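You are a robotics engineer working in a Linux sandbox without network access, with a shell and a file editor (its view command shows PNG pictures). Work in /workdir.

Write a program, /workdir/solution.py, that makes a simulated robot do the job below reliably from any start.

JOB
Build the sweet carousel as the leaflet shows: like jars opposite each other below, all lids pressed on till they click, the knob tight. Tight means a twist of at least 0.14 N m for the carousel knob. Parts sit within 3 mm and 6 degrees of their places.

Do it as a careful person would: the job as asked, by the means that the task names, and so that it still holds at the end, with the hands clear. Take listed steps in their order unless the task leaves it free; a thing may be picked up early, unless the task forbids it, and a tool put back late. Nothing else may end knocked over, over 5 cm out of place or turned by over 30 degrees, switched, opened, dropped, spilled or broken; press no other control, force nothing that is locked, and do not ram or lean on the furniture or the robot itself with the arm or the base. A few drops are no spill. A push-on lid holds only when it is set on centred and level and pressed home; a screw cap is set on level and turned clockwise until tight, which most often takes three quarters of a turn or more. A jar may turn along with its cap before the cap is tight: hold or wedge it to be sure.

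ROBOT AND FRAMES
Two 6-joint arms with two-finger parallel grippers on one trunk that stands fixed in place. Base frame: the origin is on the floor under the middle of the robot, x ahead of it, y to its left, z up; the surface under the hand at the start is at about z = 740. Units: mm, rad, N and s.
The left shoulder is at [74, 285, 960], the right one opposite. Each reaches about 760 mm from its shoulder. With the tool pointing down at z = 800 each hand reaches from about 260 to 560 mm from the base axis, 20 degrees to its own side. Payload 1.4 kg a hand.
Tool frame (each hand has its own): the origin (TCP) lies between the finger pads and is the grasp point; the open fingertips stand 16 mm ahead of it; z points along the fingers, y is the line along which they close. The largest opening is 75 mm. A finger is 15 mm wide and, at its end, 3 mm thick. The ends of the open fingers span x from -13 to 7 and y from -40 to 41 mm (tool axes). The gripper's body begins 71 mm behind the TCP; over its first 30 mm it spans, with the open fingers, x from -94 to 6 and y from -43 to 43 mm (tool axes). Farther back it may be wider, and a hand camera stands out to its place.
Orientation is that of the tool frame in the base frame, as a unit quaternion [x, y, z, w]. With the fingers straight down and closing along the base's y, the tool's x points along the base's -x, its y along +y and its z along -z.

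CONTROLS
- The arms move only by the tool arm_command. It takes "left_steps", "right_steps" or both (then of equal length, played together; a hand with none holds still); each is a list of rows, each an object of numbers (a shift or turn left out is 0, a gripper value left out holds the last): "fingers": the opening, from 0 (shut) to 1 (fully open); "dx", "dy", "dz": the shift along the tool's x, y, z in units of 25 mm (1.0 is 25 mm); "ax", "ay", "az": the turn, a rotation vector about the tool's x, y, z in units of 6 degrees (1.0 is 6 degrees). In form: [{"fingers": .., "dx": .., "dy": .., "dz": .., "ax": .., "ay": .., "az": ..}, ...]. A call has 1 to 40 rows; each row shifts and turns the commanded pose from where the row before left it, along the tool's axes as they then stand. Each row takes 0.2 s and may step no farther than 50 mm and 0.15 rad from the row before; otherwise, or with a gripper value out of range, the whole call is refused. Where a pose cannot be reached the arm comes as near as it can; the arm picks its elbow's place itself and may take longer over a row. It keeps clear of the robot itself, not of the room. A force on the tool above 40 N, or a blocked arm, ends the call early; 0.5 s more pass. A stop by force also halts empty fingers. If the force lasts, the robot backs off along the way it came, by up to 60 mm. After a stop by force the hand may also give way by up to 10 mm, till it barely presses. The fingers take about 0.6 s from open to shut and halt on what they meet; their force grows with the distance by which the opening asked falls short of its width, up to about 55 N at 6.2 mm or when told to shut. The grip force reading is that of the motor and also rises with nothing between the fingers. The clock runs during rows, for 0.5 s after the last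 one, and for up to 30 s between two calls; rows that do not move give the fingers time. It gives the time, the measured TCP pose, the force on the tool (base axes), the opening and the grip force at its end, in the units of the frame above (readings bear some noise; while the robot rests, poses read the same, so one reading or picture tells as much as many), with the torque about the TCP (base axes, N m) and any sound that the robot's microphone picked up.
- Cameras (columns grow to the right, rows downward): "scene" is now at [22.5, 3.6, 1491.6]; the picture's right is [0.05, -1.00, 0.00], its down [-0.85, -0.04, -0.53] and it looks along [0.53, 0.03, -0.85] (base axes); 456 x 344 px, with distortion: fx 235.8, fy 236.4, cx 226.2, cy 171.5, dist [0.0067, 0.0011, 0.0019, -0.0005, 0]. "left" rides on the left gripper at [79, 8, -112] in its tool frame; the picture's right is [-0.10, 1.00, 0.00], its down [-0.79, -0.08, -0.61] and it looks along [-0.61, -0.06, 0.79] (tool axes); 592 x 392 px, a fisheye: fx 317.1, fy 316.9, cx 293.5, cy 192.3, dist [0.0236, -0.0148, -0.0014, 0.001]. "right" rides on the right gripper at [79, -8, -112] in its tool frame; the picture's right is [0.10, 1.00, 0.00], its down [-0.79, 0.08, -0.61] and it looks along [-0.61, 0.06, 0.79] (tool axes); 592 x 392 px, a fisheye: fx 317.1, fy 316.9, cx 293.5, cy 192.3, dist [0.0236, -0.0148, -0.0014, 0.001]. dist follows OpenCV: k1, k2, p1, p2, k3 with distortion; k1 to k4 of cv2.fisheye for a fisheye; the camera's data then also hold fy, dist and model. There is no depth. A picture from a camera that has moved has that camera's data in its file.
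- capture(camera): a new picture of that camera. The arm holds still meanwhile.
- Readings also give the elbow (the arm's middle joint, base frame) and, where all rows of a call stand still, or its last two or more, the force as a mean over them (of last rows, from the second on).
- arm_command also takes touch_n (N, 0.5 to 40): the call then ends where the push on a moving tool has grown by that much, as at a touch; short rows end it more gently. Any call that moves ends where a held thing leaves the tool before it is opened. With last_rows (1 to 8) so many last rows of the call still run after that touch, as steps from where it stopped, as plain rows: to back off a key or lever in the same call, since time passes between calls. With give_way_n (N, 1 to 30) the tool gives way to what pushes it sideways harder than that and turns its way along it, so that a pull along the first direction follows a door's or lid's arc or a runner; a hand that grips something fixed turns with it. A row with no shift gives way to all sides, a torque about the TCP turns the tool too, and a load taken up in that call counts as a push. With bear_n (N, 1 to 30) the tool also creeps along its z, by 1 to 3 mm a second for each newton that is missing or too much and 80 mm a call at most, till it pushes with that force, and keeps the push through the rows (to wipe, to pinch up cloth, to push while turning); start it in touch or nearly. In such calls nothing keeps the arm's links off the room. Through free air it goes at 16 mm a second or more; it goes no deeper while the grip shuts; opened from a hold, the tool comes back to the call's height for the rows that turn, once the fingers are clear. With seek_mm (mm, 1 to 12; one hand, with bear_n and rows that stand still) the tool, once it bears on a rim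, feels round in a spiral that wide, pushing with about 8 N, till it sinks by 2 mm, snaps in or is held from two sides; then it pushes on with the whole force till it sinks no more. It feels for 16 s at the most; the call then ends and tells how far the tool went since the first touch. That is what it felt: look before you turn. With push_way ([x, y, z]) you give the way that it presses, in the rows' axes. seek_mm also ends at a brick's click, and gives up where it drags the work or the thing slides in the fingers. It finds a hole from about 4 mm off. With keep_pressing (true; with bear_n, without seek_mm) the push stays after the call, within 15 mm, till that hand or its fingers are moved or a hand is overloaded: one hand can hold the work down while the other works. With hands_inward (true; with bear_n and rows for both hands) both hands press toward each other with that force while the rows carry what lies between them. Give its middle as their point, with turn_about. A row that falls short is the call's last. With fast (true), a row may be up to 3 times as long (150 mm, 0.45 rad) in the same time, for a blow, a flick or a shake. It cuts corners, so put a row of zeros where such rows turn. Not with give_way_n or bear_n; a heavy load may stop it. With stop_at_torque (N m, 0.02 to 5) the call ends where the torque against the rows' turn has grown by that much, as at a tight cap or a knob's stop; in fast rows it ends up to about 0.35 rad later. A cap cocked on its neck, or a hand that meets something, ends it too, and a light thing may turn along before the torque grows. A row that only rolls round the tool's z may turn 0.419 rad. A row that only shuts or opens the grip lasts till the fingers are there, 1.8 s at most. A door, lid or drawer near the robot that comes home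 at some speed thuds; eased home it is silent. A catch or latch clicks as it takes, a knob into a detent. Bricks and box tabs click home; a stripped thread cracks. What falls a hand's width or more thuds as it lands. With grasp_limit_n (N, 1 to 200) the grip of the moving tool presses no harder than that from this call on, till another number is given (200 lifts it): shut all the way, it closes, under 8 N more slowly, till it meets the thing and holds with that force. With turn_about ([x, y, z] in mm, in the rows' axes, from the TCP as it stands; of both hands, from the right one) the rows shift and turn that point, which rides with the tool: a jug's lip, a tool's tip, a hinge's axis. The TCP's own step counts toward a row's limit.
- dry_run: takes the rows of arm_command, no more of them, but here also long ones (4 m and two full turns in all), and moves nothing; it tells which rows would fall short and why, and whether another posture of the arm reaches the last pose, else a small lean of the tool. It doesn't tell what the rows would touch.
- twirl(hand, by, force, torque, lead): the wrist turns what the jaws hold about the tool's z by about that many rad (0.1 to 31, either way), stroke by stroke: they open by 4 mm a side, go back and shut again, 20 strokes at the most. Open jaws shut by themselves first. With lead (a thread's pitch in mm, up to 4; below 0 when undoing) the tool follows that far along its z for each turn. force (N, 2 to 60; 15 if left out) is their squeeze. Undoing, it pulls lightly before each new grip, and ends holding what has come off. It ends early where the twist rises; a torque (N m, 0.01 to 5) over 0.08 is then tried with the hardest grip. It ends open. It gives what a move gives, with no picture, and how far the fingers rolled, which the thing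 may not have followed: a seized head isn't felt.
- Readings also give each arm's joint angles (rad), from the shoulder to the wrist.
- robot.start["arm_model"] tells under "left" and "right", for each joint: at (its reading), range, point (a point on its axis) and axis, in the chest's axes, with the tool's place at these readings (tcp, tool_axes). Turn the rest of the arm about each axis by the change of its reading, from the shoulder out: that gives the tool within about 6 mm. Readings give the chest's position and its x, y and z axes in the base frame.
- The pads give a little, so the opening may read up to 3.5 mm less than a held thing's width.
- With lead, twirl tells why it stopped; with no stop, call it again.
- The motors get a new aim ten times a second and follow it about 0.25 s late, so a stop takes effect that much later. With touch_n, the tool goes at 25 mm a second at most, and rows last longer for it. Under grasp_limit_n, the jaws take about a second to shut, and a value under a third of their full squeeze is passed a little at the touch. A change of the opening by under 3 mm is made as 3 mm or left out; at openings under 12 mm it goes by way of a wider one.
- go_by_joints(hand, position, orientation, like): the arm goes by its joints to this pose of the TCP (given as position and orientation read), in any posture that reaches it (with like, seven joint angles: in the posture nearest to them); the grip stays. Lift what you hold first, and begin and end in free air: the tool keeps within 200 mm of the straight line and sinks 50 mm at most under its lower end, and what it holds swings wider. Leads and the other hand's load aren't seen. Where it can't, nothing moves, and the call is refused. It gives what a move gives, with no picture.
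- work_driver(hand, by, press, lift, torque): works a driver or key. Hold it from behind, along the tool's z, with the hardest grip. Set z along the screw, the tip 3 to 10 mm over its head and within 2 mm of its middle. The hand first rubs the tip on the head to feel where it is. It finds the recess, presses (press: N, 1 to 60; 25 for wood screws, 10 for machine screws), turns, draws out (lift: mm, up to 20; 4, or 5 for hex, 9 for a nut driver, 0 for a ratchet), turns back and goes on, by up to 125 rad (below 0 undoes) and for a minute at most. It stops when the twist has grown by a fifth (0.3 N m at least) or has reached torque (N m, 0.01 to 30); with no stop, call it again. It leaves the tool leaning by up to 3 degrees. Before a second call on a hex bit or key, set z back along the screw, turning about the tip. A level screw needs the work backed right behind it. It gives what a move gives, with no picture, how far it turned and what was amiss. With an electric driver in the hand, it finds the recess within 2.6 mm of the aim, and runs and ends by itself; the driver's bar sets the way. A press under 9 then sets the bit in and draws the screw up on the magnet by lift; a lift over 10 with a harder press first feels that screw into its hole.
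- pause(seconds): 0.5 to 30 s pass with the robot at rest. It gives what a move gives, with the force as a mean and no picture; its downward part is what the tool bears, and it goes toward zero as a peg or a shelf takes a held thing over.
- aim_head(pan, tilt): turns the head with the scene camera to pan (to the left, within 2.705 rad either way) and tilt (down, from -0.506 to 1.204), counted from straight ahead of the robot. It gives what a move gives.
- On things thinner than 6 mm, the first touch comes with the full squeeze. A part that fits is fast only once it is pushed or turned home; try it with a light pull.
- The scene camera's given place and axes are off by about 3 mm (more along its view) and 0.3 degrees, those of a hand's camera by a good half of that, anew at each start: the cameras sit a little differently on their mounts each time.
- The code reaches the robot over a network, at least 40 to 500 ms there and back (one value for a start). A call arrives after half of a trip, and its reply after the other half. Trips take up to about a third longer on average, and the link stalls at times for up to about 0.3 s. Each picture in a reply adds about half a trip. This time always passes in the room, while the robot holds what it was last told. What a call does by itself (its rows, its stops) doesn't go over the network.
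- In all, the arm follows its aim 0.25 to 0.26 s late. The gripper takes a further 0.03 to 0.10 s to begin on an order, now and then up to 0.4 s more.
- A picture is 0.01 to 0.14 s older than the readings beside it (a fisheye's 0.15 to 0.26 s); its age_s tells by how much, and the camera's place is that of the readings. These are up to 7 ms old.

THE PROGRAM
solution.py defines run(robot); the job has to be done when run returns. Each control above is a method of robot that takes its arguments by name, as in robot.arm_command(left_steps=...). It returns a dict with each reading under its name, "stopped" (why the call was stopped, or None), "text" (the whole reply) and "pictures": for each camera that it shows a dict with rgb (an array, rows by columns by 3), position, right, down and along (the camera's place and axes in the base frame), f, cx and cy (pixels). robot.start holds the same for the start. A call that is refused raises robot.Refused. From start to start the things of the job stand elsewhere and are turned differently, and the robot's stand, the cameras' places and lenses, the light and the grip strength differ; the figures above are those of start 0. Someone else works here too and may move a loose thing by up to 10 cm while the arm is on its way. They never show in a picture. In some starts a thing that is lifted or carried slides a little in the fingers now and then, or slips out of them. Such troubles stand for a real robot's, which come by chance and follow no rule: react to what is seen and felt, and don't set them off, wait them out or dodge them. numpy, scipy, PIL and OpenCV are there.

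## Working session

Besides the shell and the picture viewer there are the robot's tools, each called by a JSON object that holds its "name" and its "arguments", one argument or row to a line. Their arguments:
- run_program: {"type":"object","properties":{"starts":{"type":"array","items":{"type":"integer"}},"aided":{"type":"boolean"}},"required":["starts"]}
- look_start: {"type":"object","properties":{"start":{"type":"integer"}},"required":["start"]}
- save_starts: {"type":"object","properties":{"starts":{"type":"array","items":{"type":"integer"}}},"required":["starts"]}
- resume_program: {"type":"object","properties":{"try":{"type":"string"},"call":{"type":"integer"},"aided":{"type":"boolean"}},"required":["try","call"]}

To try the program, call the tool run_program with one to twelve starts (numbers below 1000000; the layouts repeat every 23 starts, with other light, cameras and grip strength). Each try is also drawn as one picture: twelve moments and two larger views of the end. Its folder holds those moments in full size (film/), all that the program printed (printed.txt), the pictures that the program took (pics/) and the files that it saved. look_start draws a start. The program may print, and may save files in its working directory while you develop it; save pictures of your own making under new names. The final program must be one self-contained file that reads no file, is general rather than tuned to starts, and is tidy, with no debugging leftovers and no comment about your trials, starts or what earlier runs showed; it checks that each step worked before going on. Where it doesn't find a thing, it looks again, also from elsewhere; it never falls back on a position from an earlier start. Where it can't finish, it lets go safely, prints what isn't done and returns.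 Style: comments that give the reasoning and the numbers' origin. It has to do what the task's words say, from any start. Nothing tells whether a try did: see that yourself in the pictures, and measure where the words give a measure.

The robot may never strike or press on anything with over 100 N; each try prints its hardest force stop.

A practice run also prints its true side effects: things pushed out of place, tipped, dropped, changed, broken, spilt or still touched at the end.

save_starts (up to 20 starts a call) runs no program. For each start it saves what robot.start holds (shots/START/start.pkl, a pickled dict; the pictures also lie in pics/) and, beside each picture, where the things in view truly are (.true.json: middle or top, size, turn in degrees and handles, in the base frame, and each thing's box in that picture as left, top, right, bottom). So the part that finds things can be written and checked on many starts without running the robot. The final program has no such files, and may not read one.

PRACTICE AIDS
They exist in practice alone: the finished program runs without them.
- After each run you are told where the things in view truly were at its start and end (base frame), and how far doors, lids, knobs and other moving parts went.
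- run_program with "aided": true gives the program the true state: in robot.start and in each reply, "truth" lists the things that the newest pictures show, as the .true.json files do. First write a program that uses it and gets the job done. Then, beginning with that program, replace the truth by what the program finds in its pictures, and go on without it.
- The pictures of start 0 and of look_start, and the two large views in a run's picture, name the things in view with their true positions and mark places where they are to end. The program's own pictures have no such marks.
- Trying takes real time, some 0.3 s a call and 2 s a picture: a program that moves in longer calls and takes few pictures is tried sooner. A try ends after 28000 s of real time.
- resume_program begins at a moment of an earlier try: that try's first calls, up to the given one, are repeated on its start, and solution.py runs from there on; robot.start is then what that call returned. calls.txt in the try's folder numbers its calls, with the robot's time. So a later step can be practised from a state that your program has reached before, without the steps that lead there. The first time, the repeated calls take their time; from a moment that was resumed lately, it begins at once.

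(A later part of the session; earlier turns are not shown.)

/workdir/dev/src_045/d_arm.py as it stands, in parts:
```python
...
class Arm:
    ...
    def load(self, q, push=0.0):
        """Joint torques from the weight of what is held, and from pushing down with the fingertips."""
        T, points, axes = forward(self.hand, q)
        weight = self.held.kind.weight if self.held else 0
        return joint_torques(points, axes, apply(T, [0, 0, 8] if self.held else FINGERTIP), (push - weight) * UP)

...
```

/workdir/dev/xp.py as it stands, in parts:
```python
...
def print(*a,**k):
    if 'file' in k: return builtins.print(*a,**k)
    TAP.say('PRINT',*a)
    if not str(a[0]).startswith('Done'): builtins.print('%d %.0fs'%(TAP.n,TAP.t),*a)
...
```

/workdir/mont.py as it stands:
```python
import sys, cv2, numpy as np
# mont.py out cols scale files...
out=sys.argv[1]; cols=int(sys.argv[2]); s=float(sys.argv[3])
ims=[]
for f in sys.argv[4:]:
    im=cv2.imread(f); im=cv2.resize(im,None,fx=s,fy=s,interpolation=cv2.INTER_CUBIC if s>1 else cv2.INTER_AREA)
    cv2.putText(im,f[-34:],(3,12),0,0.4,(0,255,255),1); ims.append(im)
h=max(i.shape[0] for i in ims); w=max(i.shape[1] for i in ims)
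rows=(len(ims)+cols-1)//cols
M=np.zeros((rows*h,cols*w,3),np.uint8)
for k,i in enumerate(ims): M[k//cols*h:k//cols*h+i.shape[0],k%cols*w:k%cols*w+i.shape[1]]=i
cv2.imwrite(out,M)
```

```bash
cd /workdir && cat dev/track.py; cat dev/tap.py | head -150; ls runs/045_start50 | head -30; ls runs/045_start50 | wc -l; sed -n 305,345p runs/045_start50/calls.txt | cut -c1-200
```

```text
import pickle,sys
L=pickle.load(open(f'/workdir/runs/{sys.argv[1]}/log.pkl','rb')); last=None
for i,(n,k,r) in enumerate(L):
    now=[(t['centre'],t['tilt']) for t in r.get('truth') or [] if sys.argv[2] in t['name']]
    if now and now!=last: print(i,now); last=now
    if r.get('heard') and 'snap' not in str(r['heard']): print(i,'heard',r['heard'])


# ======== development harness
import pickle, io, os, time, traceback, sys
np.set_printoptions(suppress=True,precision=1,linewidth=220)
NAME={"small jar lid":"blue lid","carousel knob":"knob",'carousel foot':'foot','nylon washer':'washer','large carousel tier':'large tier','small carousel tier':'small tier','lemon drop jar':'lemon jar','grape drop jar':'grape jar','mint drop jar':'mint jar','spindle sleeve':'sleeve','large jar lid':'white lid'}
class Tap:
    def __init__(s,r): s.r=r; s.start=r.start; s.Refused=r.Refused; s.LOG=[('start',None,r.start)]; s.n=0; s.truth=r.start.get('truth'); s.t=0; s.f=open('trace.txt','w')
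    def say(s,*a): print(f'[{s.n} {s.t:.0f}s]',*a,file=s.f,flush=True)
    def __getattr__(s,name):
        def f(**k):
            r=getattr(s.r,name)(**k); s.n+=1; s.LOG.append((name,k,r)); s.t=r.get('time',s.t)
            if r.get('truth'): s.truth=r['truth']
            for l in r['text'].split('\n'):
                if name!='capture' and l and ('out of reach' in l or not l.startswith(('left','right','chest','head','time','stops so far'))): s.say('  TEXT',l[:400])
            return r
        return f
class Pk(pickle.Pickler):
    def persistent_id(s,o):
        if isinstance(o,Tap): return 'tap'
        if isinstance(o,type) and globals().get(o.__name__) is o and o.__module__==Tap.__module__: return o.__name__
        if isinstance(o,Kind): return 'kind:'+[n for n in KINDS if KINDS[n] is o][0]
class Upk(pickle.Unpickler):
    def persistent_load(s,i): return TAP if i=='tap' else KINDS[i[5:]] if i.startswith('kind:') else globals()[i]
def checkpoint(b,tag):
    with open(f'ck_{tag}.pkl','wb') as f: Pk(f).dump((TAP.n,b))
    TAP.say('CHECKPOINT',tag)
def restore(path):
    n,b=Upk(open(path,'rb')).load(); TAP.n=n; return b
def short(p): return p.name[0]+p.name.split()[-1][0]+str([q for q in p.belief.owners if getattr(q,'name',0)==p.name].index(p))
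_look=World.look
def look(s,camera):
    before={p:p.place() for p in s.parts}
    shot=_look(s,camera); im=cv2.resize(shot.image[...,::-1].astype(np.uint8),None,fx=1.5,fy=1.5,interpolation=cv2.INTER_CUBIC)
    for p,line in s.outlines(shot,[p for p in s.parts if p.sighting and not p.lost]).items():
        uv=shot.trace(p.pose(),line)[0]
        for u in uv[shot.shows(uv,p.parent is not shot.camera.parent)]: cv2.circle(im,tuple(np.round(((u+.5)*1.5-.5)*16).astype(int).tolist()),10,(255,255,0) if p.sighting.share else (0,0,255),-1,cv2.LINE_AA,4)
    cv2.imwrite(f'o{TAP.n:03d}.jpg',im if camera=='scene' else im[::-1,::-1])
    def jump(p): return 999 if p not in before else np.linalg.norm(p.place()-before[p])
    TAP.say('  look',camera,' '.join('%s:%.1f/%d'%(short(p),p.sighting.share,p.sighting.surprise)+('*%d'%jump(p) if jump(p)>5 else '')+'!'*int(p.lost) for p in s.parts if p.sighting and (p.sighting.share<.6 or p.sighting.surprise>8 or isinstance(p.parent,Arm) or jump(p)>5)),'n',sum(s.seen(p) for p in s.parts))
    return shot
World.look=look
def true(name,near=None):
    c=[t for t in TAP.truth or [] if NAME.get(t['name'],t['name'])==name]
    if near is not None and c: c=[min(c,key=lambda t:np.linalg.norm(np.array(t['centre'])-near))]
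    return [(t['centre'],t['foot_top_z'],t['tilt'],t['yaw']) for t in c]
def run(robot):
    global TAP
    TAP=Tap(robot)
    try: main(TAP)
    except Exception: traceback.print_exc(file=sys.stdout); traceback.print_exc(file=TAP.f)
    finally: pickle.dump(TAP.LOG,open('log.pkl','wb')); TAP.f.close()
calls.txt
ck_0.pkl
ck_1.pkl
ck_2.pkl
ck_3.pkl
ck_4.pkl
ck_5.pkl
ck_6.pkl
film
film.png
log.pkl
o004.jpg
o006.jpg
o008.jpg
o011.jpg
o013.jpg
o017.jpg
o019.jpg
o024.jpg
o030.jpg
o032.jpg
o037.jpg
o038.jpg
o040.jpg
o041.jpg
o048.jpg
o050.jpg
o052.jpg
o054.jpg
o059.jpg
403
305 654.7 s arm_command
306 656.3 s arm_command
307 657.6 s arm_command
308 659.0 s arm_command
309 661.4 s arm_command
310 662.5 s arm_command
311 664.3 s arm_command
312 664.5 s capture
313 669.5 s arm_command
314 669.5 s capture
315 671.7 s arm_command
316 671.8 s capture
317 672.0 s capture
318 674.8 s arm_command
319 674.9 s capture
320 678.4 s arm_command
321 678.4 s capture
322 684.7 s arm_command
323 684.8 s capture
324 691.7 s arm_command
325 691.7 s capture
326 695.8 s arm_command
327 695.9 s capture
328 700.2 s arm_command
329 700.2 s capture
330 705.1 s arm_command
331 705.1 s capture
332 708.6 s arm_command
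333 708.7 s capture
334 712.5 s arm_command
335 712.6 s capture
336 714.8 s arm_command
337 714.8 s capture
338 715.1 s capture
339 718.1 s arm_command
340 718.2 s capture
341 721.7 s arm_command
342 721.8 s capture
343 725.2 s arm_command
344 725.3 s capture
345 728.5 s arm_command
```

```bash
cd /workdir && python mont.py v/a.png 3 0.6 runs/045_start50/o304.jpg runs/045_start50/o312.jpg runs/045_start50/o314.jpg runs/045_start50/o316.jpg runs/045_start50/o319.jpg runs/045_start50/o321.jpg runs/045_start50/o331.jpg runs/045_start50/o333.jpg runs/045_start50/o335.jpg; cat runs/045_start50/printed.txt | tail -30; grep -n "kk0" runs/045_start50/trace.txt | head -20 | cut -c1-200; python - <<'E'
import pickle
L=pickle.load(open('/workdir/runs/045_start50/log.pkl','rb'))
for i in range(290,320):
    n,k,r=L[i]
    print(i,n,r.get('heard'),r.get('stopped'),[ (t['name'][:12],t['centre']) for t in r.get('truth') or [] if 'knob' in t['name']])
E
```

```text
553 1183s Trying again, as can't find the knob.
621 1335s Trying again, as can't find the knob.
647 1376s Trying again, as the fingers closed to 17 mm on the knob.
721 1551s Trying again, as can't find the knob.
775 1681s Trying again, as the fingers closed to 16 mm on the knob.
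846 1861s Trying again, as can't find the knob.
898 1941s Once more, as the knob doesn't show in the hand.
902 1944s Once more, as the knob doesn't show in the hand.
906 1946s Trying again, as the knob doesn't show in the hand.
912 1953s Trying again, as the knob doesn't show in the hand.
916 1957s Trying again, as the knob doesn't show in the hand.
920 1960s Trying again, as the knob doesn't show in the hand.
924 1964s GIVING UP the knob doesn't show in the hand
928 1967s While clearing the hands: the knob doesn't show in the hand.
929 1973s end
1:[4 10s]   look scene lt0:0.9/0*999 st0:0.9/0*999 ff0:1.0/0*999 bl0:1.0/0*999 bl1:1.0/0*999 bl2:1.0/0*999 gj0:0.9/0*999 gj1:0.9/0*999 lj0:0.9/0*999 lj1:0.9/0*999 mj0:0.9/0*999 mj1:0.8/0*999 mj2:0.7/0
37:[54 139s]   look left kk0:0.5/0 n 3
244:[312 664s] bring left kk0[535 252 740] 38 seat[496  30 957]
246:[316 672s]   look left kk0:0.0/0 n 5
247:[316 672s] lose kk0[535 252 740]
256:[331 705s]   look left kk0:0.5/0*75 n 8
257:[333 709s]   look left kk0:0.5/3 n 8
258:[333 709s] bring left kk0[474 297 740] 44 seat[496  30 957]
259:[335 712s]   look left kk0:0.5/2 n 13
260:[337 715s]   look left kk0:0.0/0 n 6
261:[337 715s] lose kk0[474 297 740]
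265:[342 722s]   look left kk0:0.6/0 n 3
266:[344 725s]   look left kk0:0.5/0 n 8
267:[344 725s] bring left kk0[473 296 740] 32 seat[496  30 957]
268:[346 728s]   look left kk0:0.0/0 n 10
269:[346 728s] lose kk0[473 296 740]
275:[355 746s]   look left kk0:0.5/6 n 9
276:[355 746s] bring left kk0[472 298 740] 50 seat[496  30 957]
277:[357 750s]   look left kk0:0.5/3 n 13
278:[359 753s]   look left kk0:0.0/0 n 6
290 arm_command None None []
291 capture None None []
292 arm_command None None []
293 capture None None []
294 arm_command None None []
295 capture None None []
296 arm_command None None []
297 arm_command None None []
298 arm_command None None []
299 arm_command None None []
300 capture None None []
301 capture None None []
302 arm_command None None []
303 capture None None []
304 capture None None []
305 arm_command None None []
306 arm_command None None []
307 arm_command None None []
308 arm_command None None []
309 arm_command None None []
310 arm_command None None []
311 arm_command None None []
312 capture None None []
313 arm_command None None []
314 capture None None []
315 arm_command None None []
316 capture None None []
317 capture None None []
318 arm_command None None []
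319 capture None None []
```

View /workdir/v/a.png

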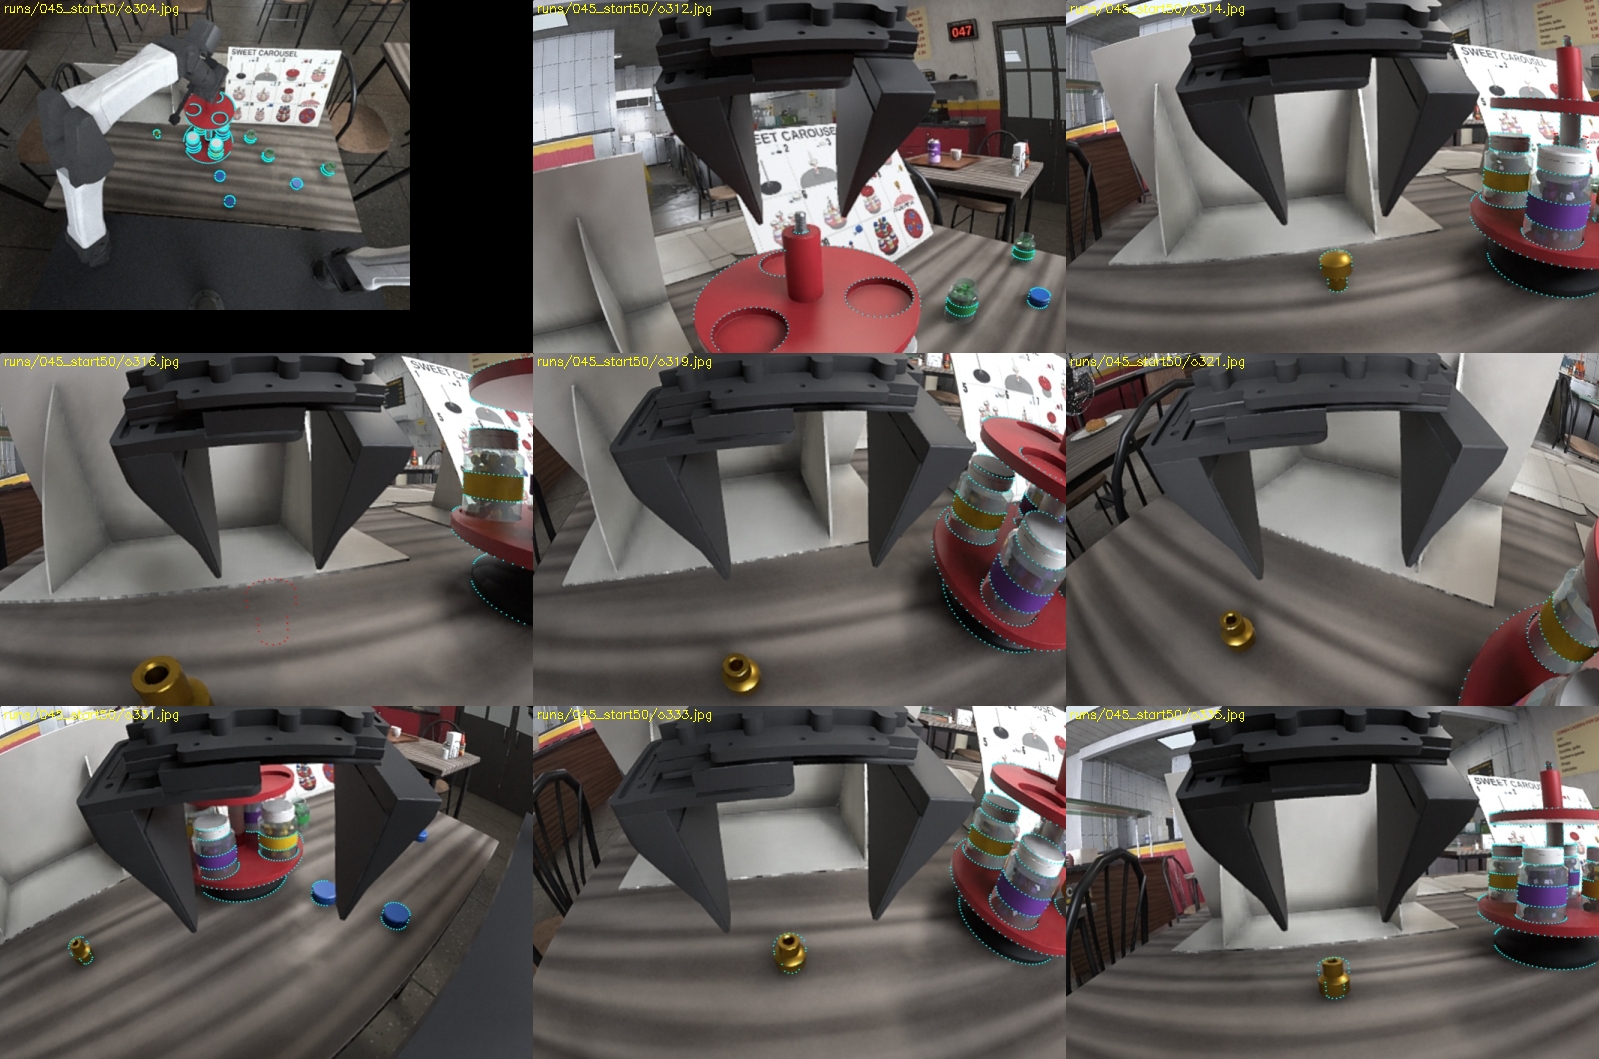

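```bash
cd /workdir && ls runs | tr '\n' ' ' | cut -c1-3000; echo; grep -l "left the\|leaves\|slipp" runs/*/trace.txt | head -40; grep -h "left the" runs/*/trace.txt | sed 's/^\[[^]]*\]//' | cut -c1-140 | sort | uniq -c | sort -rn | head
```

```text
002_start1 004_start0 005_start0 006_start0 007_start0 008_start0 008_start7 009_start0 009_start11 009_start15 009_start2 010_start0 011_start0 012_start0 013_start0 014_start0 015_start0 016_start0 017_start0 018_start0 019_start20 020_start20 021_start1 022_start1 023_start1 024_start1 025_start0 026_start1 026_start2 027_start2 028_start1 028_start2 028_start3 028_start4 028_start6 028_start7 029_start2 030_start0 030_start10 030_start11 030_start12 030_start13 030_start14 030_start15 030_start2 030_start3 030_start5 030_start8 030_start9 031_start10 032_start10 033_start10 034_start10 035_start10 036_start0 037_start13 038_start14 038_start16 038_start17 038_start18 038_start19 038_start20 038_start21 038_start22 038_start3 039_start11 039_start14 039_start20 039_start22 039_start28 039_start34 039_start37 039_start43 039_start44 039_start45 040_start20 041_start20 042_start0 042_start11 042_start45 043_start11 043_start14 043_start20 043_start37 043_start45 044_start106 044_start129 044_start14 044_start37 044_start60 044_start83 045_start129 045_start46 045_start47 045_start48 045_start49 045_start50 045_start51 045_start52 045_start53 045_start54 045_start55 045_start83 

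runs/030_start2/trace.txt
runs/037_start13/trace.txt
runs/038_start17/trace.txt
runs/038_start22/trace.txt
runs/039_start11/trace.txt
runs/039_start14/trace.txt
runs/039_start45/trace.txt
runs/042_start45/trace.txt
runs/043_start11/trace.txt
runs/045_start55/trace.txt
      3  PRINT Trying again, as the left arm was stopped: stopped in row 6 (left hand): the held thing left the tool; the commanded pose is now the 
      3    TEXT stopped in row 7 (right hand): the held thing left the tool; the commanded pose is now the measured one
      3    TEXT stopped in row 6 (left hand): the held thing left the tool; the commanded pose is now the measured one
      2  PRINT Trying again, as the right arm was stopped: stopped in row 7 (right hand): the held thing left the tool; the commanded pose is now th
      1 <run_path>.Trouble: the left arm was stopped: stopped in row 4 (left hand): the held thing left the tool; the commanded pose is now the meas
      1  PRINT setup lemon jar the right arm was stopped: stopped in row 7 (right hand): the held thing left the tool; the commanded pose is now the
      1  PRINT Trying again, as the right arm was stopped: stopped in row 5 (right hand): the held thing left the tool; the commanded pose is now th
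      1  PRINT Trying again, as the right arm was stopped: stopped in row 11 (right hand): the held thing left the tool; the commanded pose is now t
      1  PRINT Trying again, as the left arm was stopped: stopped in row 8 (left hand): the held thing left the tool; the commanded pose is now the 
      1  PRINT Trying again, as the left arm was stopped: stopped in row 7 (left hand): the held thing left the tool; the commanded pose is now the 
```

```bash
cd /workdir && cat dev/t8.py dev/xp.py dev/t17.py
```

```text
def main(robot): whole(robot)
def fmt(x):
    if isinstance(x,Part): return short(x)+str(x.place().round().astype(int))
    if isinstance(x,Arm): return x.hand
    if isinstance(x,Seat): return 'seat'+str(x.place().round().astype(int))
    if isinstance(x,float): return '%.0f'%(x/DEG)
    return str(x)[:20]
def logged(cls,name,after=None):
    f=getattr(cls,name)
    def g(s,*a,**k):
        if not after: TAP.say(name,*map(fmt,a))
        try: return f(s,*a,**k)
        finally:
            if after: TAP.say('  '+name,*after(s,*a))
    setattr(cls,name,g)
for n in ('bring','turn_tier','press','hand_on','start_thread'): logged(Job,n)
logged(World,'lose'); logged(Job,'stand_up')
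logged(Job,'reach',lambda s,arm,part,g:(arm.hand,'miss',(g()-arm.pose())[:3,3]@turn(2,heading_of(arm.pose())),'hd %.0f'%(wrap(heading_of(g())-bearing(part.place()-shoulder(arm.hand)))/DEG),'down %.0f'%(180-tilt(g())/DEG),'q3 %.2f'%arm.q[2],tru(part)))
_cen=World.centred
def centred(s,p,seat):
    TAP.say('  in',(p.place()-seat.place())@turn(2,heading_of(p.parent.pose()))); _cen(s,p,seat)
World.centred=centred
def tru(p):
    t=true(p.name,p.place()+p.kind.solids[-1][2]/2*UP)
    if not t: return ''
    d=apply(p.pose(),[0,0,p.kind.solids[-1][2]/2])-t[0][0]
    return 'err%s t%s'%(d,t[0][2]) if np.linalg.norm(d)<25 else ''
logged(Job,'inspect',lambda s,arm,seat,_:(arm.held.place()-seat.place(),'sd %.2f'%(s.spread(arm.held,seat.host) if seat.host else 0),'tilt %.1f'%(tilt(arm.held.pose())/DEG),tru(arm.held),tru(seat.host) if seat.host else ''))
logged(Job,'lower',lambda s,arm,seat:(arm.held.place()-seat.place(),'hd %.0f'%(wrap(heading_of(arm.pose())-bearing(seat.place()-shoulder(arm.hand)))/DEG),'q3 %.2f'%arm.q[2]))
_settle=Part.settle
def settle(p,slack=0):
    if sys._getframe(1).f_code.co_name=='confirm': TAP.say('  fitted',short(p),p.local[:3,3]-p.seat.spot,'tilt %.1f'%(tilt(p.local)/DEG),'share %.2f'%p.sighting.share,tru(p))
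    _settle(p,slack)
Part.settle=settle
_spin=Part.spin_by
def spin_by(p,a,d):
    if p.parent: TAP.say('  spin',short(p),'%.0f'%(a/DEG))
    _spin(p,a,d)
Part.spin_by=spin_by
_follow=Arm.follow
def follow(a,poses,opening=None,free=True,push=0.0,rest=1):
    r=_follow(a,poses,opening,free,push,rest); c=sys._getframe(1).f_code.co_name
    if c=='lower': TAP.say('  wiggle',(a.pose()[:3,3]-poses[-1][:3,3])@turn(2,heading_of(a.pose())))
    if c=='turn_tier' or c=='press' and np.max(push)>5: TAP.say('  push %.0f'%np.ravel(push)[-1],a.pose()[:3,3]-poses[-1][:3,3],np.array(r[a.hand+'_force']))
    if c=='screw' and not free: TAP.say('  stroke %.2f'%r[a.hand+'_moment'][2],a.pose()[:3,3]-poses[-1][:3,3],'z %.1f'%TAP.job.world.named('knob')[0].local[2,3])
    return r
Arm.follow=follow
import builtins
def print(*a,**k):
    if 'file' in k: return builtins.print(*a,**k)
    TAP.say('PRINT',*a)
    if not str(a[0]).startswith('Done'): builtins.print('%d %.0fs'%(TAP.n,TAP.t),*a)
def whole(robot,resume=None,first=0,last=9):
    job=TAP.job=restore(resume) if resume else Job(robot); steps=list(enumerate(job.steps()))[first:last]
    try:
        if not resume:
            job.survey(); TAP.say('LAYOUT',[(p.name,p.place()[:2].round().tolist()) for p in job.world.parts]); checkpoint(job,'0')
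        for i,st in steps:
            job.persist(job.steps()[:i+1]); print('Done',st[0]); checkpoint(job,str(i+1))
    except (Trouble,robot.Refused) as t: print('GIVING UP',t)
    job.finish(); print('end')
def main(robot):
    job=TAP.job=Job(robot); job.survey(); checkpoint(job,'0'); w=job.world; rng=np.random.default_rng(int(robot.start['left_position'][0]*10))
    for name in ('lemon jar','knob','mint jar','sleeve','grape jar'):
        try:
            job.empty_hands(); job.find([name])
            c,arm,lean,part=cheapest((job.planner(a).pick(p,l*DEG)[0]+(50-l)/10,a,l*DEG,p) for a in job.arms for p in w.named(name) for l in (50,44,38) if not p.lies())
            seat=job.free_spot(arm,part,usual_hold(part.kind,lean),58*DEG)
            if seat is None: print('no spot',name); continue
            job.bring(arm,part,lean,seat._replace(aside=seat.aside*rng.uniform(-.3,1)))
            TAP.say('DROPPED',name); checkpoint(job,name[:2])
        except (Trouble,robot.Refused) as t: print('setup',name,t); continue
        n=0
        for i in range(8):
            try:
                job.empty_hands(); job.find([name])
                L=[p for p in w.named(name) if p.lies()]
                if not L: break
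                n+=1; p=L[0]; TAP.say('LIES',apply(p.pose(),[0,0,p.kind.solids[-1][2]/2]),'dir %.0f'%(bearing(p.pose()[:3,2])/DEG),'ev %.1f'%p.way_round,true(name)); job.stand_up(p)
            except (Trouble,robot.Refused) as t: print(name,t)
        [job.park(a) for a in job.arms]; w.look('scene'); job.peek_at(part,0)
        print(name,'rounds',n,'tilts',[t[2] for t in true(name)])
```

```bash
cd /workdir && for r in 030_start2 037_start13 038_start17 038_start22 039_start11 039_start14 039_start45 042_start45 043_start11 045_start55; do echo == $r; grep -B4 -A7 "TEXT.*left the" runs/$r/trace.txt | grep -v "fitted\|PRINT Done\|CHECKP" | cut -c1-170; done
```

```text
== 030_start2
[36 107s] bring left lt0[394 436 740] 56 seat[496  86 783]
[36 107s] reach left lt0[394 436 740] 56 22
[38 118s]   look left  n 2
[40 121s]   look left  n 1
[43 127s]   TEXT stopped in row 6 (left hand): the held thing left the tool; the commanded pose is now the measured one
[43 127s] PRINT Trying again, as the left arm was stopped: stopped in row 6 (left hand): the held thing left the tool; the commanded pose is now the measured one.
[44 128s] lose lt0[386 432 788]
[45 128s]   look scene  n 18
[47 133s]   look left lt0:1.0/0*7 n 4
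[47 133s] bring left lt0[379 432 740] 56 seat[496  86 783]
[47 133s] reach left lt0[379 432 740] 56 22
[49 142s]   look left  n 1
--
[73 189s] bring left lj1[336 -34 740] 38 seat[432  85 786]
[73 189s] reach left lj1[336 -34 740] 38 -50
[75 200s]   look left wl1:0.6/0 wl2:0.0/0 n 14
[77 203s]   look left  n 13
[80 210s]   TEXT stopped in row 8 (left hand): the held thing left the tool; the commanded pose is now the measured one
[80 210s] PRINT Trying again, as the left arm was stopped: stopped in row 8 (left hand): the held thing left the tool; the commanded pose is now the measured one.
[83 220s]   look left lj1:0.0/0 n 1
[84 220s]   look scene lj1:0.0/0 n 17
[84 220s]   inspect [ 3.   1.3 33.2] sd 0.00 tilt 1.0  
[84 220s]   lower [ 3.   1.3 33.2] hd 0 q3 2.44
[84 220s] PRINT Trying again, as the lemon jar doesn't show in the hand.
[85 223s] lose lj1[400 420 773]
== 037_start13
[500 1342s]   look left  n 2
[535 1398s]   TEXT stopped in row 4 (left hand): the held thing left the tool; the commanded pose is now the measured one
Traceback (most recent call last):
  File "solution.py", line 2162, in run
    try: main(TAP)
         ~~~~^^^^^
  File "solution.py", line 2235, in main
    r=arm.follow([at(span*(1-2*(k+u)/steps),-1,deep) for u in pace(2*span/steps/.13)],free=False,rest=0); out.append('%.2f'%r[h+'_moment'][2])
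  File "solution.py", line 2204, in follow
== 038_start17
[151 416s] bring right lj0[ 578 -133  740] 38 seat[519  74 789]
[151 416s] reach right lj0[ 578 -133  740] 38 11
[153 425s]   look right  n 8
[155 428s]   look right  n 5
[158 437s]   TEXT stopped in row 7 (right hand): the held thing left the tool; the commanded pose is now the measured one
[158 437s] PRINT Trying again, as the right arm was stopped: stopped in row 7 (right hand): the held thing left the tool; the commanded pose is now the measured one.
[159 439s] lose lj0[ 568 -133  804]
[160 439s]   look scene ff0:0.6/0 n 17
[162 443s]   look right wl1:0.6/0 n 10
[162 443s] bring right lj0[ 568 -135  740] 44 seat[519  74 789]
[162 443s] reach right lj0[ 568 -135  740] 44 11
[164 449s]   look right  n 9
== 038_start22
[22 101s]   look right ww0:0.9/3*15 n 11
[22 101s] bring left ww0[351 199 740] 60 seat[467 185 775]
[22 101s] reach left ww0[351 199 740] 60 22
[25 125s]   look left wl1:0.5/1 lj1:0.5/0 kk0:0.0/0 n 9
[27 132s]   TEXT stopped in row 2 (left hand): the held thing left the tool; the commanded pose is now the measured one
[27 132s] PRINT Trying again, as the left arm was stopped: stopped in row 2 (left hand): the held thing left the tool; the commanded pose is now the measured one.
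[27 132s] bring right ww0[350 199 740] 56 seat[467 185 775]
[27 132s] reach right ww0[350 199 740] 56 60
[30 153s]   look right ww0:1.0/3*13 n 11
[30 153s] bring left ww0[362 206 740] 56 seat[467 185 775]
[30 153s] reach left ww0[362 206 740] 56 -58
[34 179s]   look left wl1:0.6/0 n 15
== 039_start11
[148 374s] bring left gj0[660 114 740] 38 seat[343 452 789]
[148 374s] reach left gj0[660 114 740] 38 -17
[150 383s]   look left  n 4
[152 386s]   look left  n 4
[155 394s]   TEXT stopped in row 6 (left hand): the held thing left the tool; the commanded pose is now the measured one
[155 394s] PRINT Trying again, as the left arm was stopped: stopped in row 6 (left hand): the held thing left the tool; the commanded pose is now the measured one.
[156 395s] lose gj0[652 117 799]
[157 395s]   look scene  n 11
[159 399s]   look left  n 6
[159 399s] bring left gj0[650 118 740] 44 seat[343 452 789]
[159 399s] reach left gj0[650 118 740] 44 -17
[161 404s]   look left  n 5
--
[340 805s] bring left kk0[342 324 740] 38 seat[403 475 957]
[340 805s] reach left kk0[342 324 740] 38 -17
[342 813s]   look left st0:0.5/0 n 15
[344 816s]   look left  n 8
[348 825s]   TEXT stopped in row 5 (left hand): the held thing left the tool; the commanded pose is now the measured one
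[348 825s]   lower [ -76.1 -146.6  -86.6] hd -44 q3 2.52
[349 826s] PRINT Trying again, as the left arm was stopped: stopped in row 5 (left hand): the held thing left the tool; the commanded pose is now the measured one.
[350 828s] lose kk0[327 328 870]
[351 828s]   look scene kk0:0.8/0*86 n 8
[353 832s] lose kk0[314 242 740]
[353 832s]   look left kk0:0.0/0! n 7
[355 834s]   look left  n 7
== 039_start14
[390 870s] bring right kk0[729 -14 740] 72 seat[497 -13 957]
[390 870s] reach right kk0[729 -14 740] 72 37
[392 875s]   look right  n 9
[395 886s]   look right  n 1
[405 906s]   TEXT stopped in row 7 (right hand): the held thing left the tool; the commanded pose is now the measured one
[405 906s]   lower [194.1 -44.2 -59.8] hd 4 q3 1.08
[406 907s] PRINT Trying again, as the right arm was stopped: stopped in row 7 (right hand): the held thing left the tool; the commanded pose is now the measured one.
[407 908s] lose kk0[691 -58 897]
[408 908s]   look scene  n 11
[410 912s]   look right  n 10
[412 914s]   look right  n 10
[414 923s]   look scene  n 12
--
[524 1276s] bring right mj0[ 379 -471  740] 38 seat[449 -36 891]
[524 1276s] reach right mj0[ 379 -471  740] 38 -28
[526 1284s]   look right  n 3
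[528 1286s]   look right  n 2
[531 1292s]   TEXT stopped in row 5 (right hand): the held thing left the tool; the commanded pose is now the measured one
[531 1292s] PRINT Trying again, as the right arm was stopped: stopped in row 5 (right hand): the held thing left the tool; the commanded pose is now the measured one.
[532 1293s] lose mj0[ 372 -462  793]
[533 1293s]   look scene  n 12
[535 1297s]   look right  n 4
[537 1299s]   look right  n 4
[537 1299s] bring right mj2[ 514 -255  740] 38 seat[449 -36 891]
[537 1299s] reach right mj2[ 514 -255  740] 38 13
== 039_start45
[64 187s] bring right lj0[551 -89 740] 38 seat[450 122 786]
[64 187s] reach right lj0[551 -89 740] 38 23
[66 196s]   look right  n 7
[68 198s]   look right  n 4
[72 210s]   TEXT stopped in row 11 (right hand): the held thing left the tool; the commanded pose is now the measured one
[72 210s]   lower [ 31.2 -64.5  75.1] hd -7 q3 1.34
[73 211s] PRINT Trying again, as the right arm was stopped: stopped in row 11 (right hand): the held thing left the tool; the commanded pose is now the measured one.
[74 212s] lose lj0[480  57 861]
[75 212s]   look scene lj1:0.9/2*11 mj1:0.0/1 n 14
[78 230s]   look left mj1:1.0/0*6 n 11
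[80 234s]   look left  n 12
[82 242s]   look scene mj1:0.5/0 n 17
== 042_start45
[16 62s] bring right lj0[550 -89 740] 50 seat[ 454 -263  740]
[19 76s]   look right  n 6
[21 79s]   look right  n 4
[22 81s]   reach right miss [2.7 0.3 2.7] hd -22 down 50 q3 1.79 err[ 3.2 -1.8  0.5] t0
[24 85s]   TEXT stopped in row 7 (right hand): the held thing left the tool; the commanded pose is now the measured one
[24 85s] PRINT setup lemon jar the right arm was stopped: stopped in row 7 (right hand): the held thing left the tool; the commanded pose is now the measured one
[25 86s] lose lj0[540 -87 805]
[25 86s] bring left kk0[333 115 740] 50 seat[279 112 740]
[28 102s]   look left wl3:0.6/0 n 14
[30 104s]   look left wl3:0.5/0 kk0:0.5/0 n 12
[31 106s]   reach left miss [-0.4  0.6  0.9] hd 0 down 50 q3 2.79 
[35 119s]   look left kk0:0.7/1 n 9
== 043_start11
[52 155s] bring left lt0[102 754 740] 56 seat[404 474 783]
[54 170s]   look left  n 1
[56 172s]   look left  n 1
[57 175s]   reach left miss [-0.  -0.   1.5] hd 0 down 56 q3 2.35 err[0.8 2.1 0. ] t0
[60 182s]   TEXT stopped in row 6 (left hand): the held thing left the tool; the commanded pose is now the measured one
[60 182s]   lower [-301.9  243.   106.1] hd 58 q3 2.44
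[61 184s] PRINT Trying again, as the left arm was stopped: stopped in row 6 (left hand): the held thing left the tool; the commanded pose is now the measured one.
[62 185s] lose lt0[101 717 889]
[63 185s]   look scene  n 18
[65 190s]   look left  n 0
[67 194s]   look left  n 0
[69 198s]   look scene  n 18
== 045_start55
[433 1041s] bring left mj1[426  22 740] 38 seat[507 133 891]
[435 1048s]   look left  n 16
[437 1050s]   look left  n 13
[438 1052s]   reach left miss [0.4 1.1 0.7] hd 0 down 38 q3 2.04 err[ 2.7 -3.3  0.5] t0
[440 1057s]   TEXT stopped in row 7 (left hand): the held thing left the tool; the commanded pose is now the measured one
[440 1057s] PRINT Trying again, as the left arm was stopped: stopped in row 7 (left hand): the held thing left the tool; the commanded pose is now the measured one.
[441 1058s] lose mj1[416  31 797]
[442 1058s]   look scene mj1:0.6/0*8 n 7
[444 1061s]   look left  n 12
[444 1061s] bring left mj2[360 134 740] 38 seat[507 133 891]
[446 1067s]   look left  n 9
[448 1069s]   look left  n 10
```

```bash
cd /workdir && for r in runs/03[089]_* runs/04[35]_*; do grep -H -E "\*([3-9][0-9]|1[0-9][0-9])\b" $r/trace.txt | sed -E 's/runs.//; s/.trace.txt//' | awk '{s=$1; for(i=2;i<=NF;i++) if ($i ~ /\*([3-9][0-9]|1[0-9][0-9])!?$/) s=s" "$i; print s}' | head -4; done | tr '\n' ';' | cut -c1-5000
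```

```text
030_start0:[471 bl2:1.0/0*99;030_start11:[326 st0:0.8/0*64;030_start12:[13 lj1:0.6/0*53;030_start12:[17 lj1:1.0/0*53;030_start14:[13 ss0:0.0/2*55;030_start14:[45 wl3:0.8/0*134;038_start14:[13 ss0:0.0/2*55;038_start14:[15 wl3:0.9/0*132;038_start14:[288 wl2:0.9/0*86;038_start16:[49 lt0:0.9/0*75;038_start19:[157 wl0:0.7/0*92;038_start21:[15 gj1:0.8/11*31;038_start21:[147 lj1:1.0/0*71;038_start3:[132 gj0:1.0/0*98;039_start11:[351 kk0:0.8/0*86;039_start14:[19 wl3:0.9/0*132;039_start20:[5 st0:0.5/1*168;039_start20:[12 st0:0.9/0*173;039_start20:[96 ss0:0.8/0*35;039_start20:[123 ss0:0.9/0*31;039_start22:[16 ww0:0.6/0*85;039_start44:[184 gj1:0.8/0*77;039_start45:[27 mj0:0.6/0*43;039_start45:[63 gj0:1.0/0*50 mj0:1.0/0*45;043_start11:[172 gj0:1.0/0*64;043_start14:[15 wl3:0.9/0*132;043_start14:[34 ww0:0.7/0*81;043_start20:[489 mj1:1.0/0*52;043_start45:[27 mj0:0.6/0*44;043_start45:[60 mj0:0.8/0*49;043_start45:[571 bl2:1.0/0*80;045_start47:[28 mj2:0.9/0*81;045_start50:[331 kk0:0.5/0*75;045_start50:[712 kk0:0.0/3*40;045_start50:[722 kk0:1.0/0*42;045_start50:[739 kk0:1.0/0*33;045_start52:[35 mj0:0.8/0*64;045_start55:[108 gj1:1.0/0*77;
```

```bash
cd /workdir && cat dev/replay.py dev/ck.py dev/ed.py; grep -n "upset\|\.kind\b" src/e_world.py | head -40; python - <<'E'
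import pickle,cv2,numpy as np
L=pickle.load(open('/workdir/runs/045_start50/log.pkl','rb'))
ims=[]
for i,(u,v) in ((319,(231,357)),(321,(189,308)),(333,(285,273)),(335,(297,300)),(331,(90,270))):
    p=L[i][2]['pictures']['left']; im=np.asarray(p['rgb'])[::-1,::-1,::-1]
    im=cv2.copyMakeBorder(im,40,40,40,40,0)
    ims.append(cv2.resize(im[v:v+80,u:u+80],None,fx=4,fy=4,interpolation=cv2.INTER_CUBIC))
cv2.imwrite('/workdir/v/a.png',np.hstack(ims))
E
```

```text
# usage: exec after setting RUN; gives Rep (a robot that feeds the logged replies) and the harness
import glob,os,pickle
os.makedirs('/tmp/rep',exist_ok=True); os.chdir('/tmp/rep')
exec(compile(''.join(open(f).read() for f in sorted(glob.glob('/workdir/src/*.py'))+['/workdir/dev/tap.py','/workdir/dev/xp.py']),'sol','exec'))
class End(Exception): pass
class Rep:
    class Refused(Exception): pass
    def __init__(s,run,upto=10**9): s.L=pickle.load(open(glob.glob(f'/workdir/runs/{run}*/log.pkl')[0],'rb')); s.start=s.L[0][2]; s.i=0; s.upto=upto
    def __getattr__(s,name):
        def f(**k):
            s.i+=1
            if s.i>=len(s.L) or s.i>s.upto or s.L[s.i][0]!=name: raise End((s.i,name))
            return s.L[s.i][2]
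        return f
import pickle,glob,sys
exec(''.join(open(f).read() for f in sorted(glob.glob('/workdir/src/*.py'))))
np.set_printoptions(suppress=True,precision=1,linewidth=200)
class Upk(pickle.Unpickler):
    def persistent_load(s,i): return None if i=='tap' else KINDS[i[5:]] if i.startswith('kind:') else globals()[i]
def ck(run,k): return Upk(open(f'/workdir/runs/{run}/ck_{k}.pkl','rb')).load()[1]
def why(pl,T,op,spared):
    out=[]
    for nm,B in zip(('fing','rest'),pl.blobs_at(T,op)):
        keep=[i for i,o in enumerate(pl.owners) if nm=='rest' or not any(o is s for s in spared)]
        G=gaps(B,pl.blobs[keep]); i,j=np.unravel_index(G.argmin(),G.shape); o=pl.owners[keep[j]]
        out.append('%s[%d] %s %.0f easel %.0f'%(nm,i,getattr(o,'name',o),G.min(),pl.easel_room(B).min()))
    return ' | '.join(out)
def sub(f,a,b):
    f='/workdir/'+f; s=open(f).read(); assert s.count(a)==1,(f,a,s.count(a)); open(f,'w').write(s.replace(a,b))
def span(f,a,b,new):
    f='/workdir/'+f; s=open(f).read(); i=s.index(a); j=s.index(b,i) if b else len(s); open(f,'w').write(s[:i]+new+s[j:])
19:        self.upset = False                  # whether anything has happened that may have toppled a part
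113:            line = outline(edges or part.kind.edges, apply(invert(T), eye))
144:            if part.lies() and len(part.kind.solids) > 1 and self.seen(part) and camera != "scene":
150:        ways = [part.local, end_for_end(part.kind, part.local)]
153:            seen = fit_outline(shot, ways[i], self.outlines(shot, [part])[part], np.diag(first_doubt(part.kind, ways[i]) ** 2))
155:            line = self.outlines(shot, [part], part.kind.glass)[part]
162:            part.reset(None, ways[1], first_doubt(part.kind, ways[1]) / 2)
177:            return (length * shot.shows(uv) * lines[part].mix.any(1)).sum() / (1 + len(part.kind.pockets))
210:        if part.kind.pockets:
222:        half, tries = np.pi / len(tier.kind.pockets), []
245:            part.settle(play(0, spun=spun * bool(part.kind.pockets)))
282:            if self.upset and KINDS[name].toppled and likely.any():
299:                nearest.reset(None, T, 2 * first_doubt(nearest.kind, T))
311:                    pose[2, 3] < TABLE + 20 and apart(pose[:3, 3], place) < part.kind.solids[0][0] + kind.solids[0][0] - 6
```

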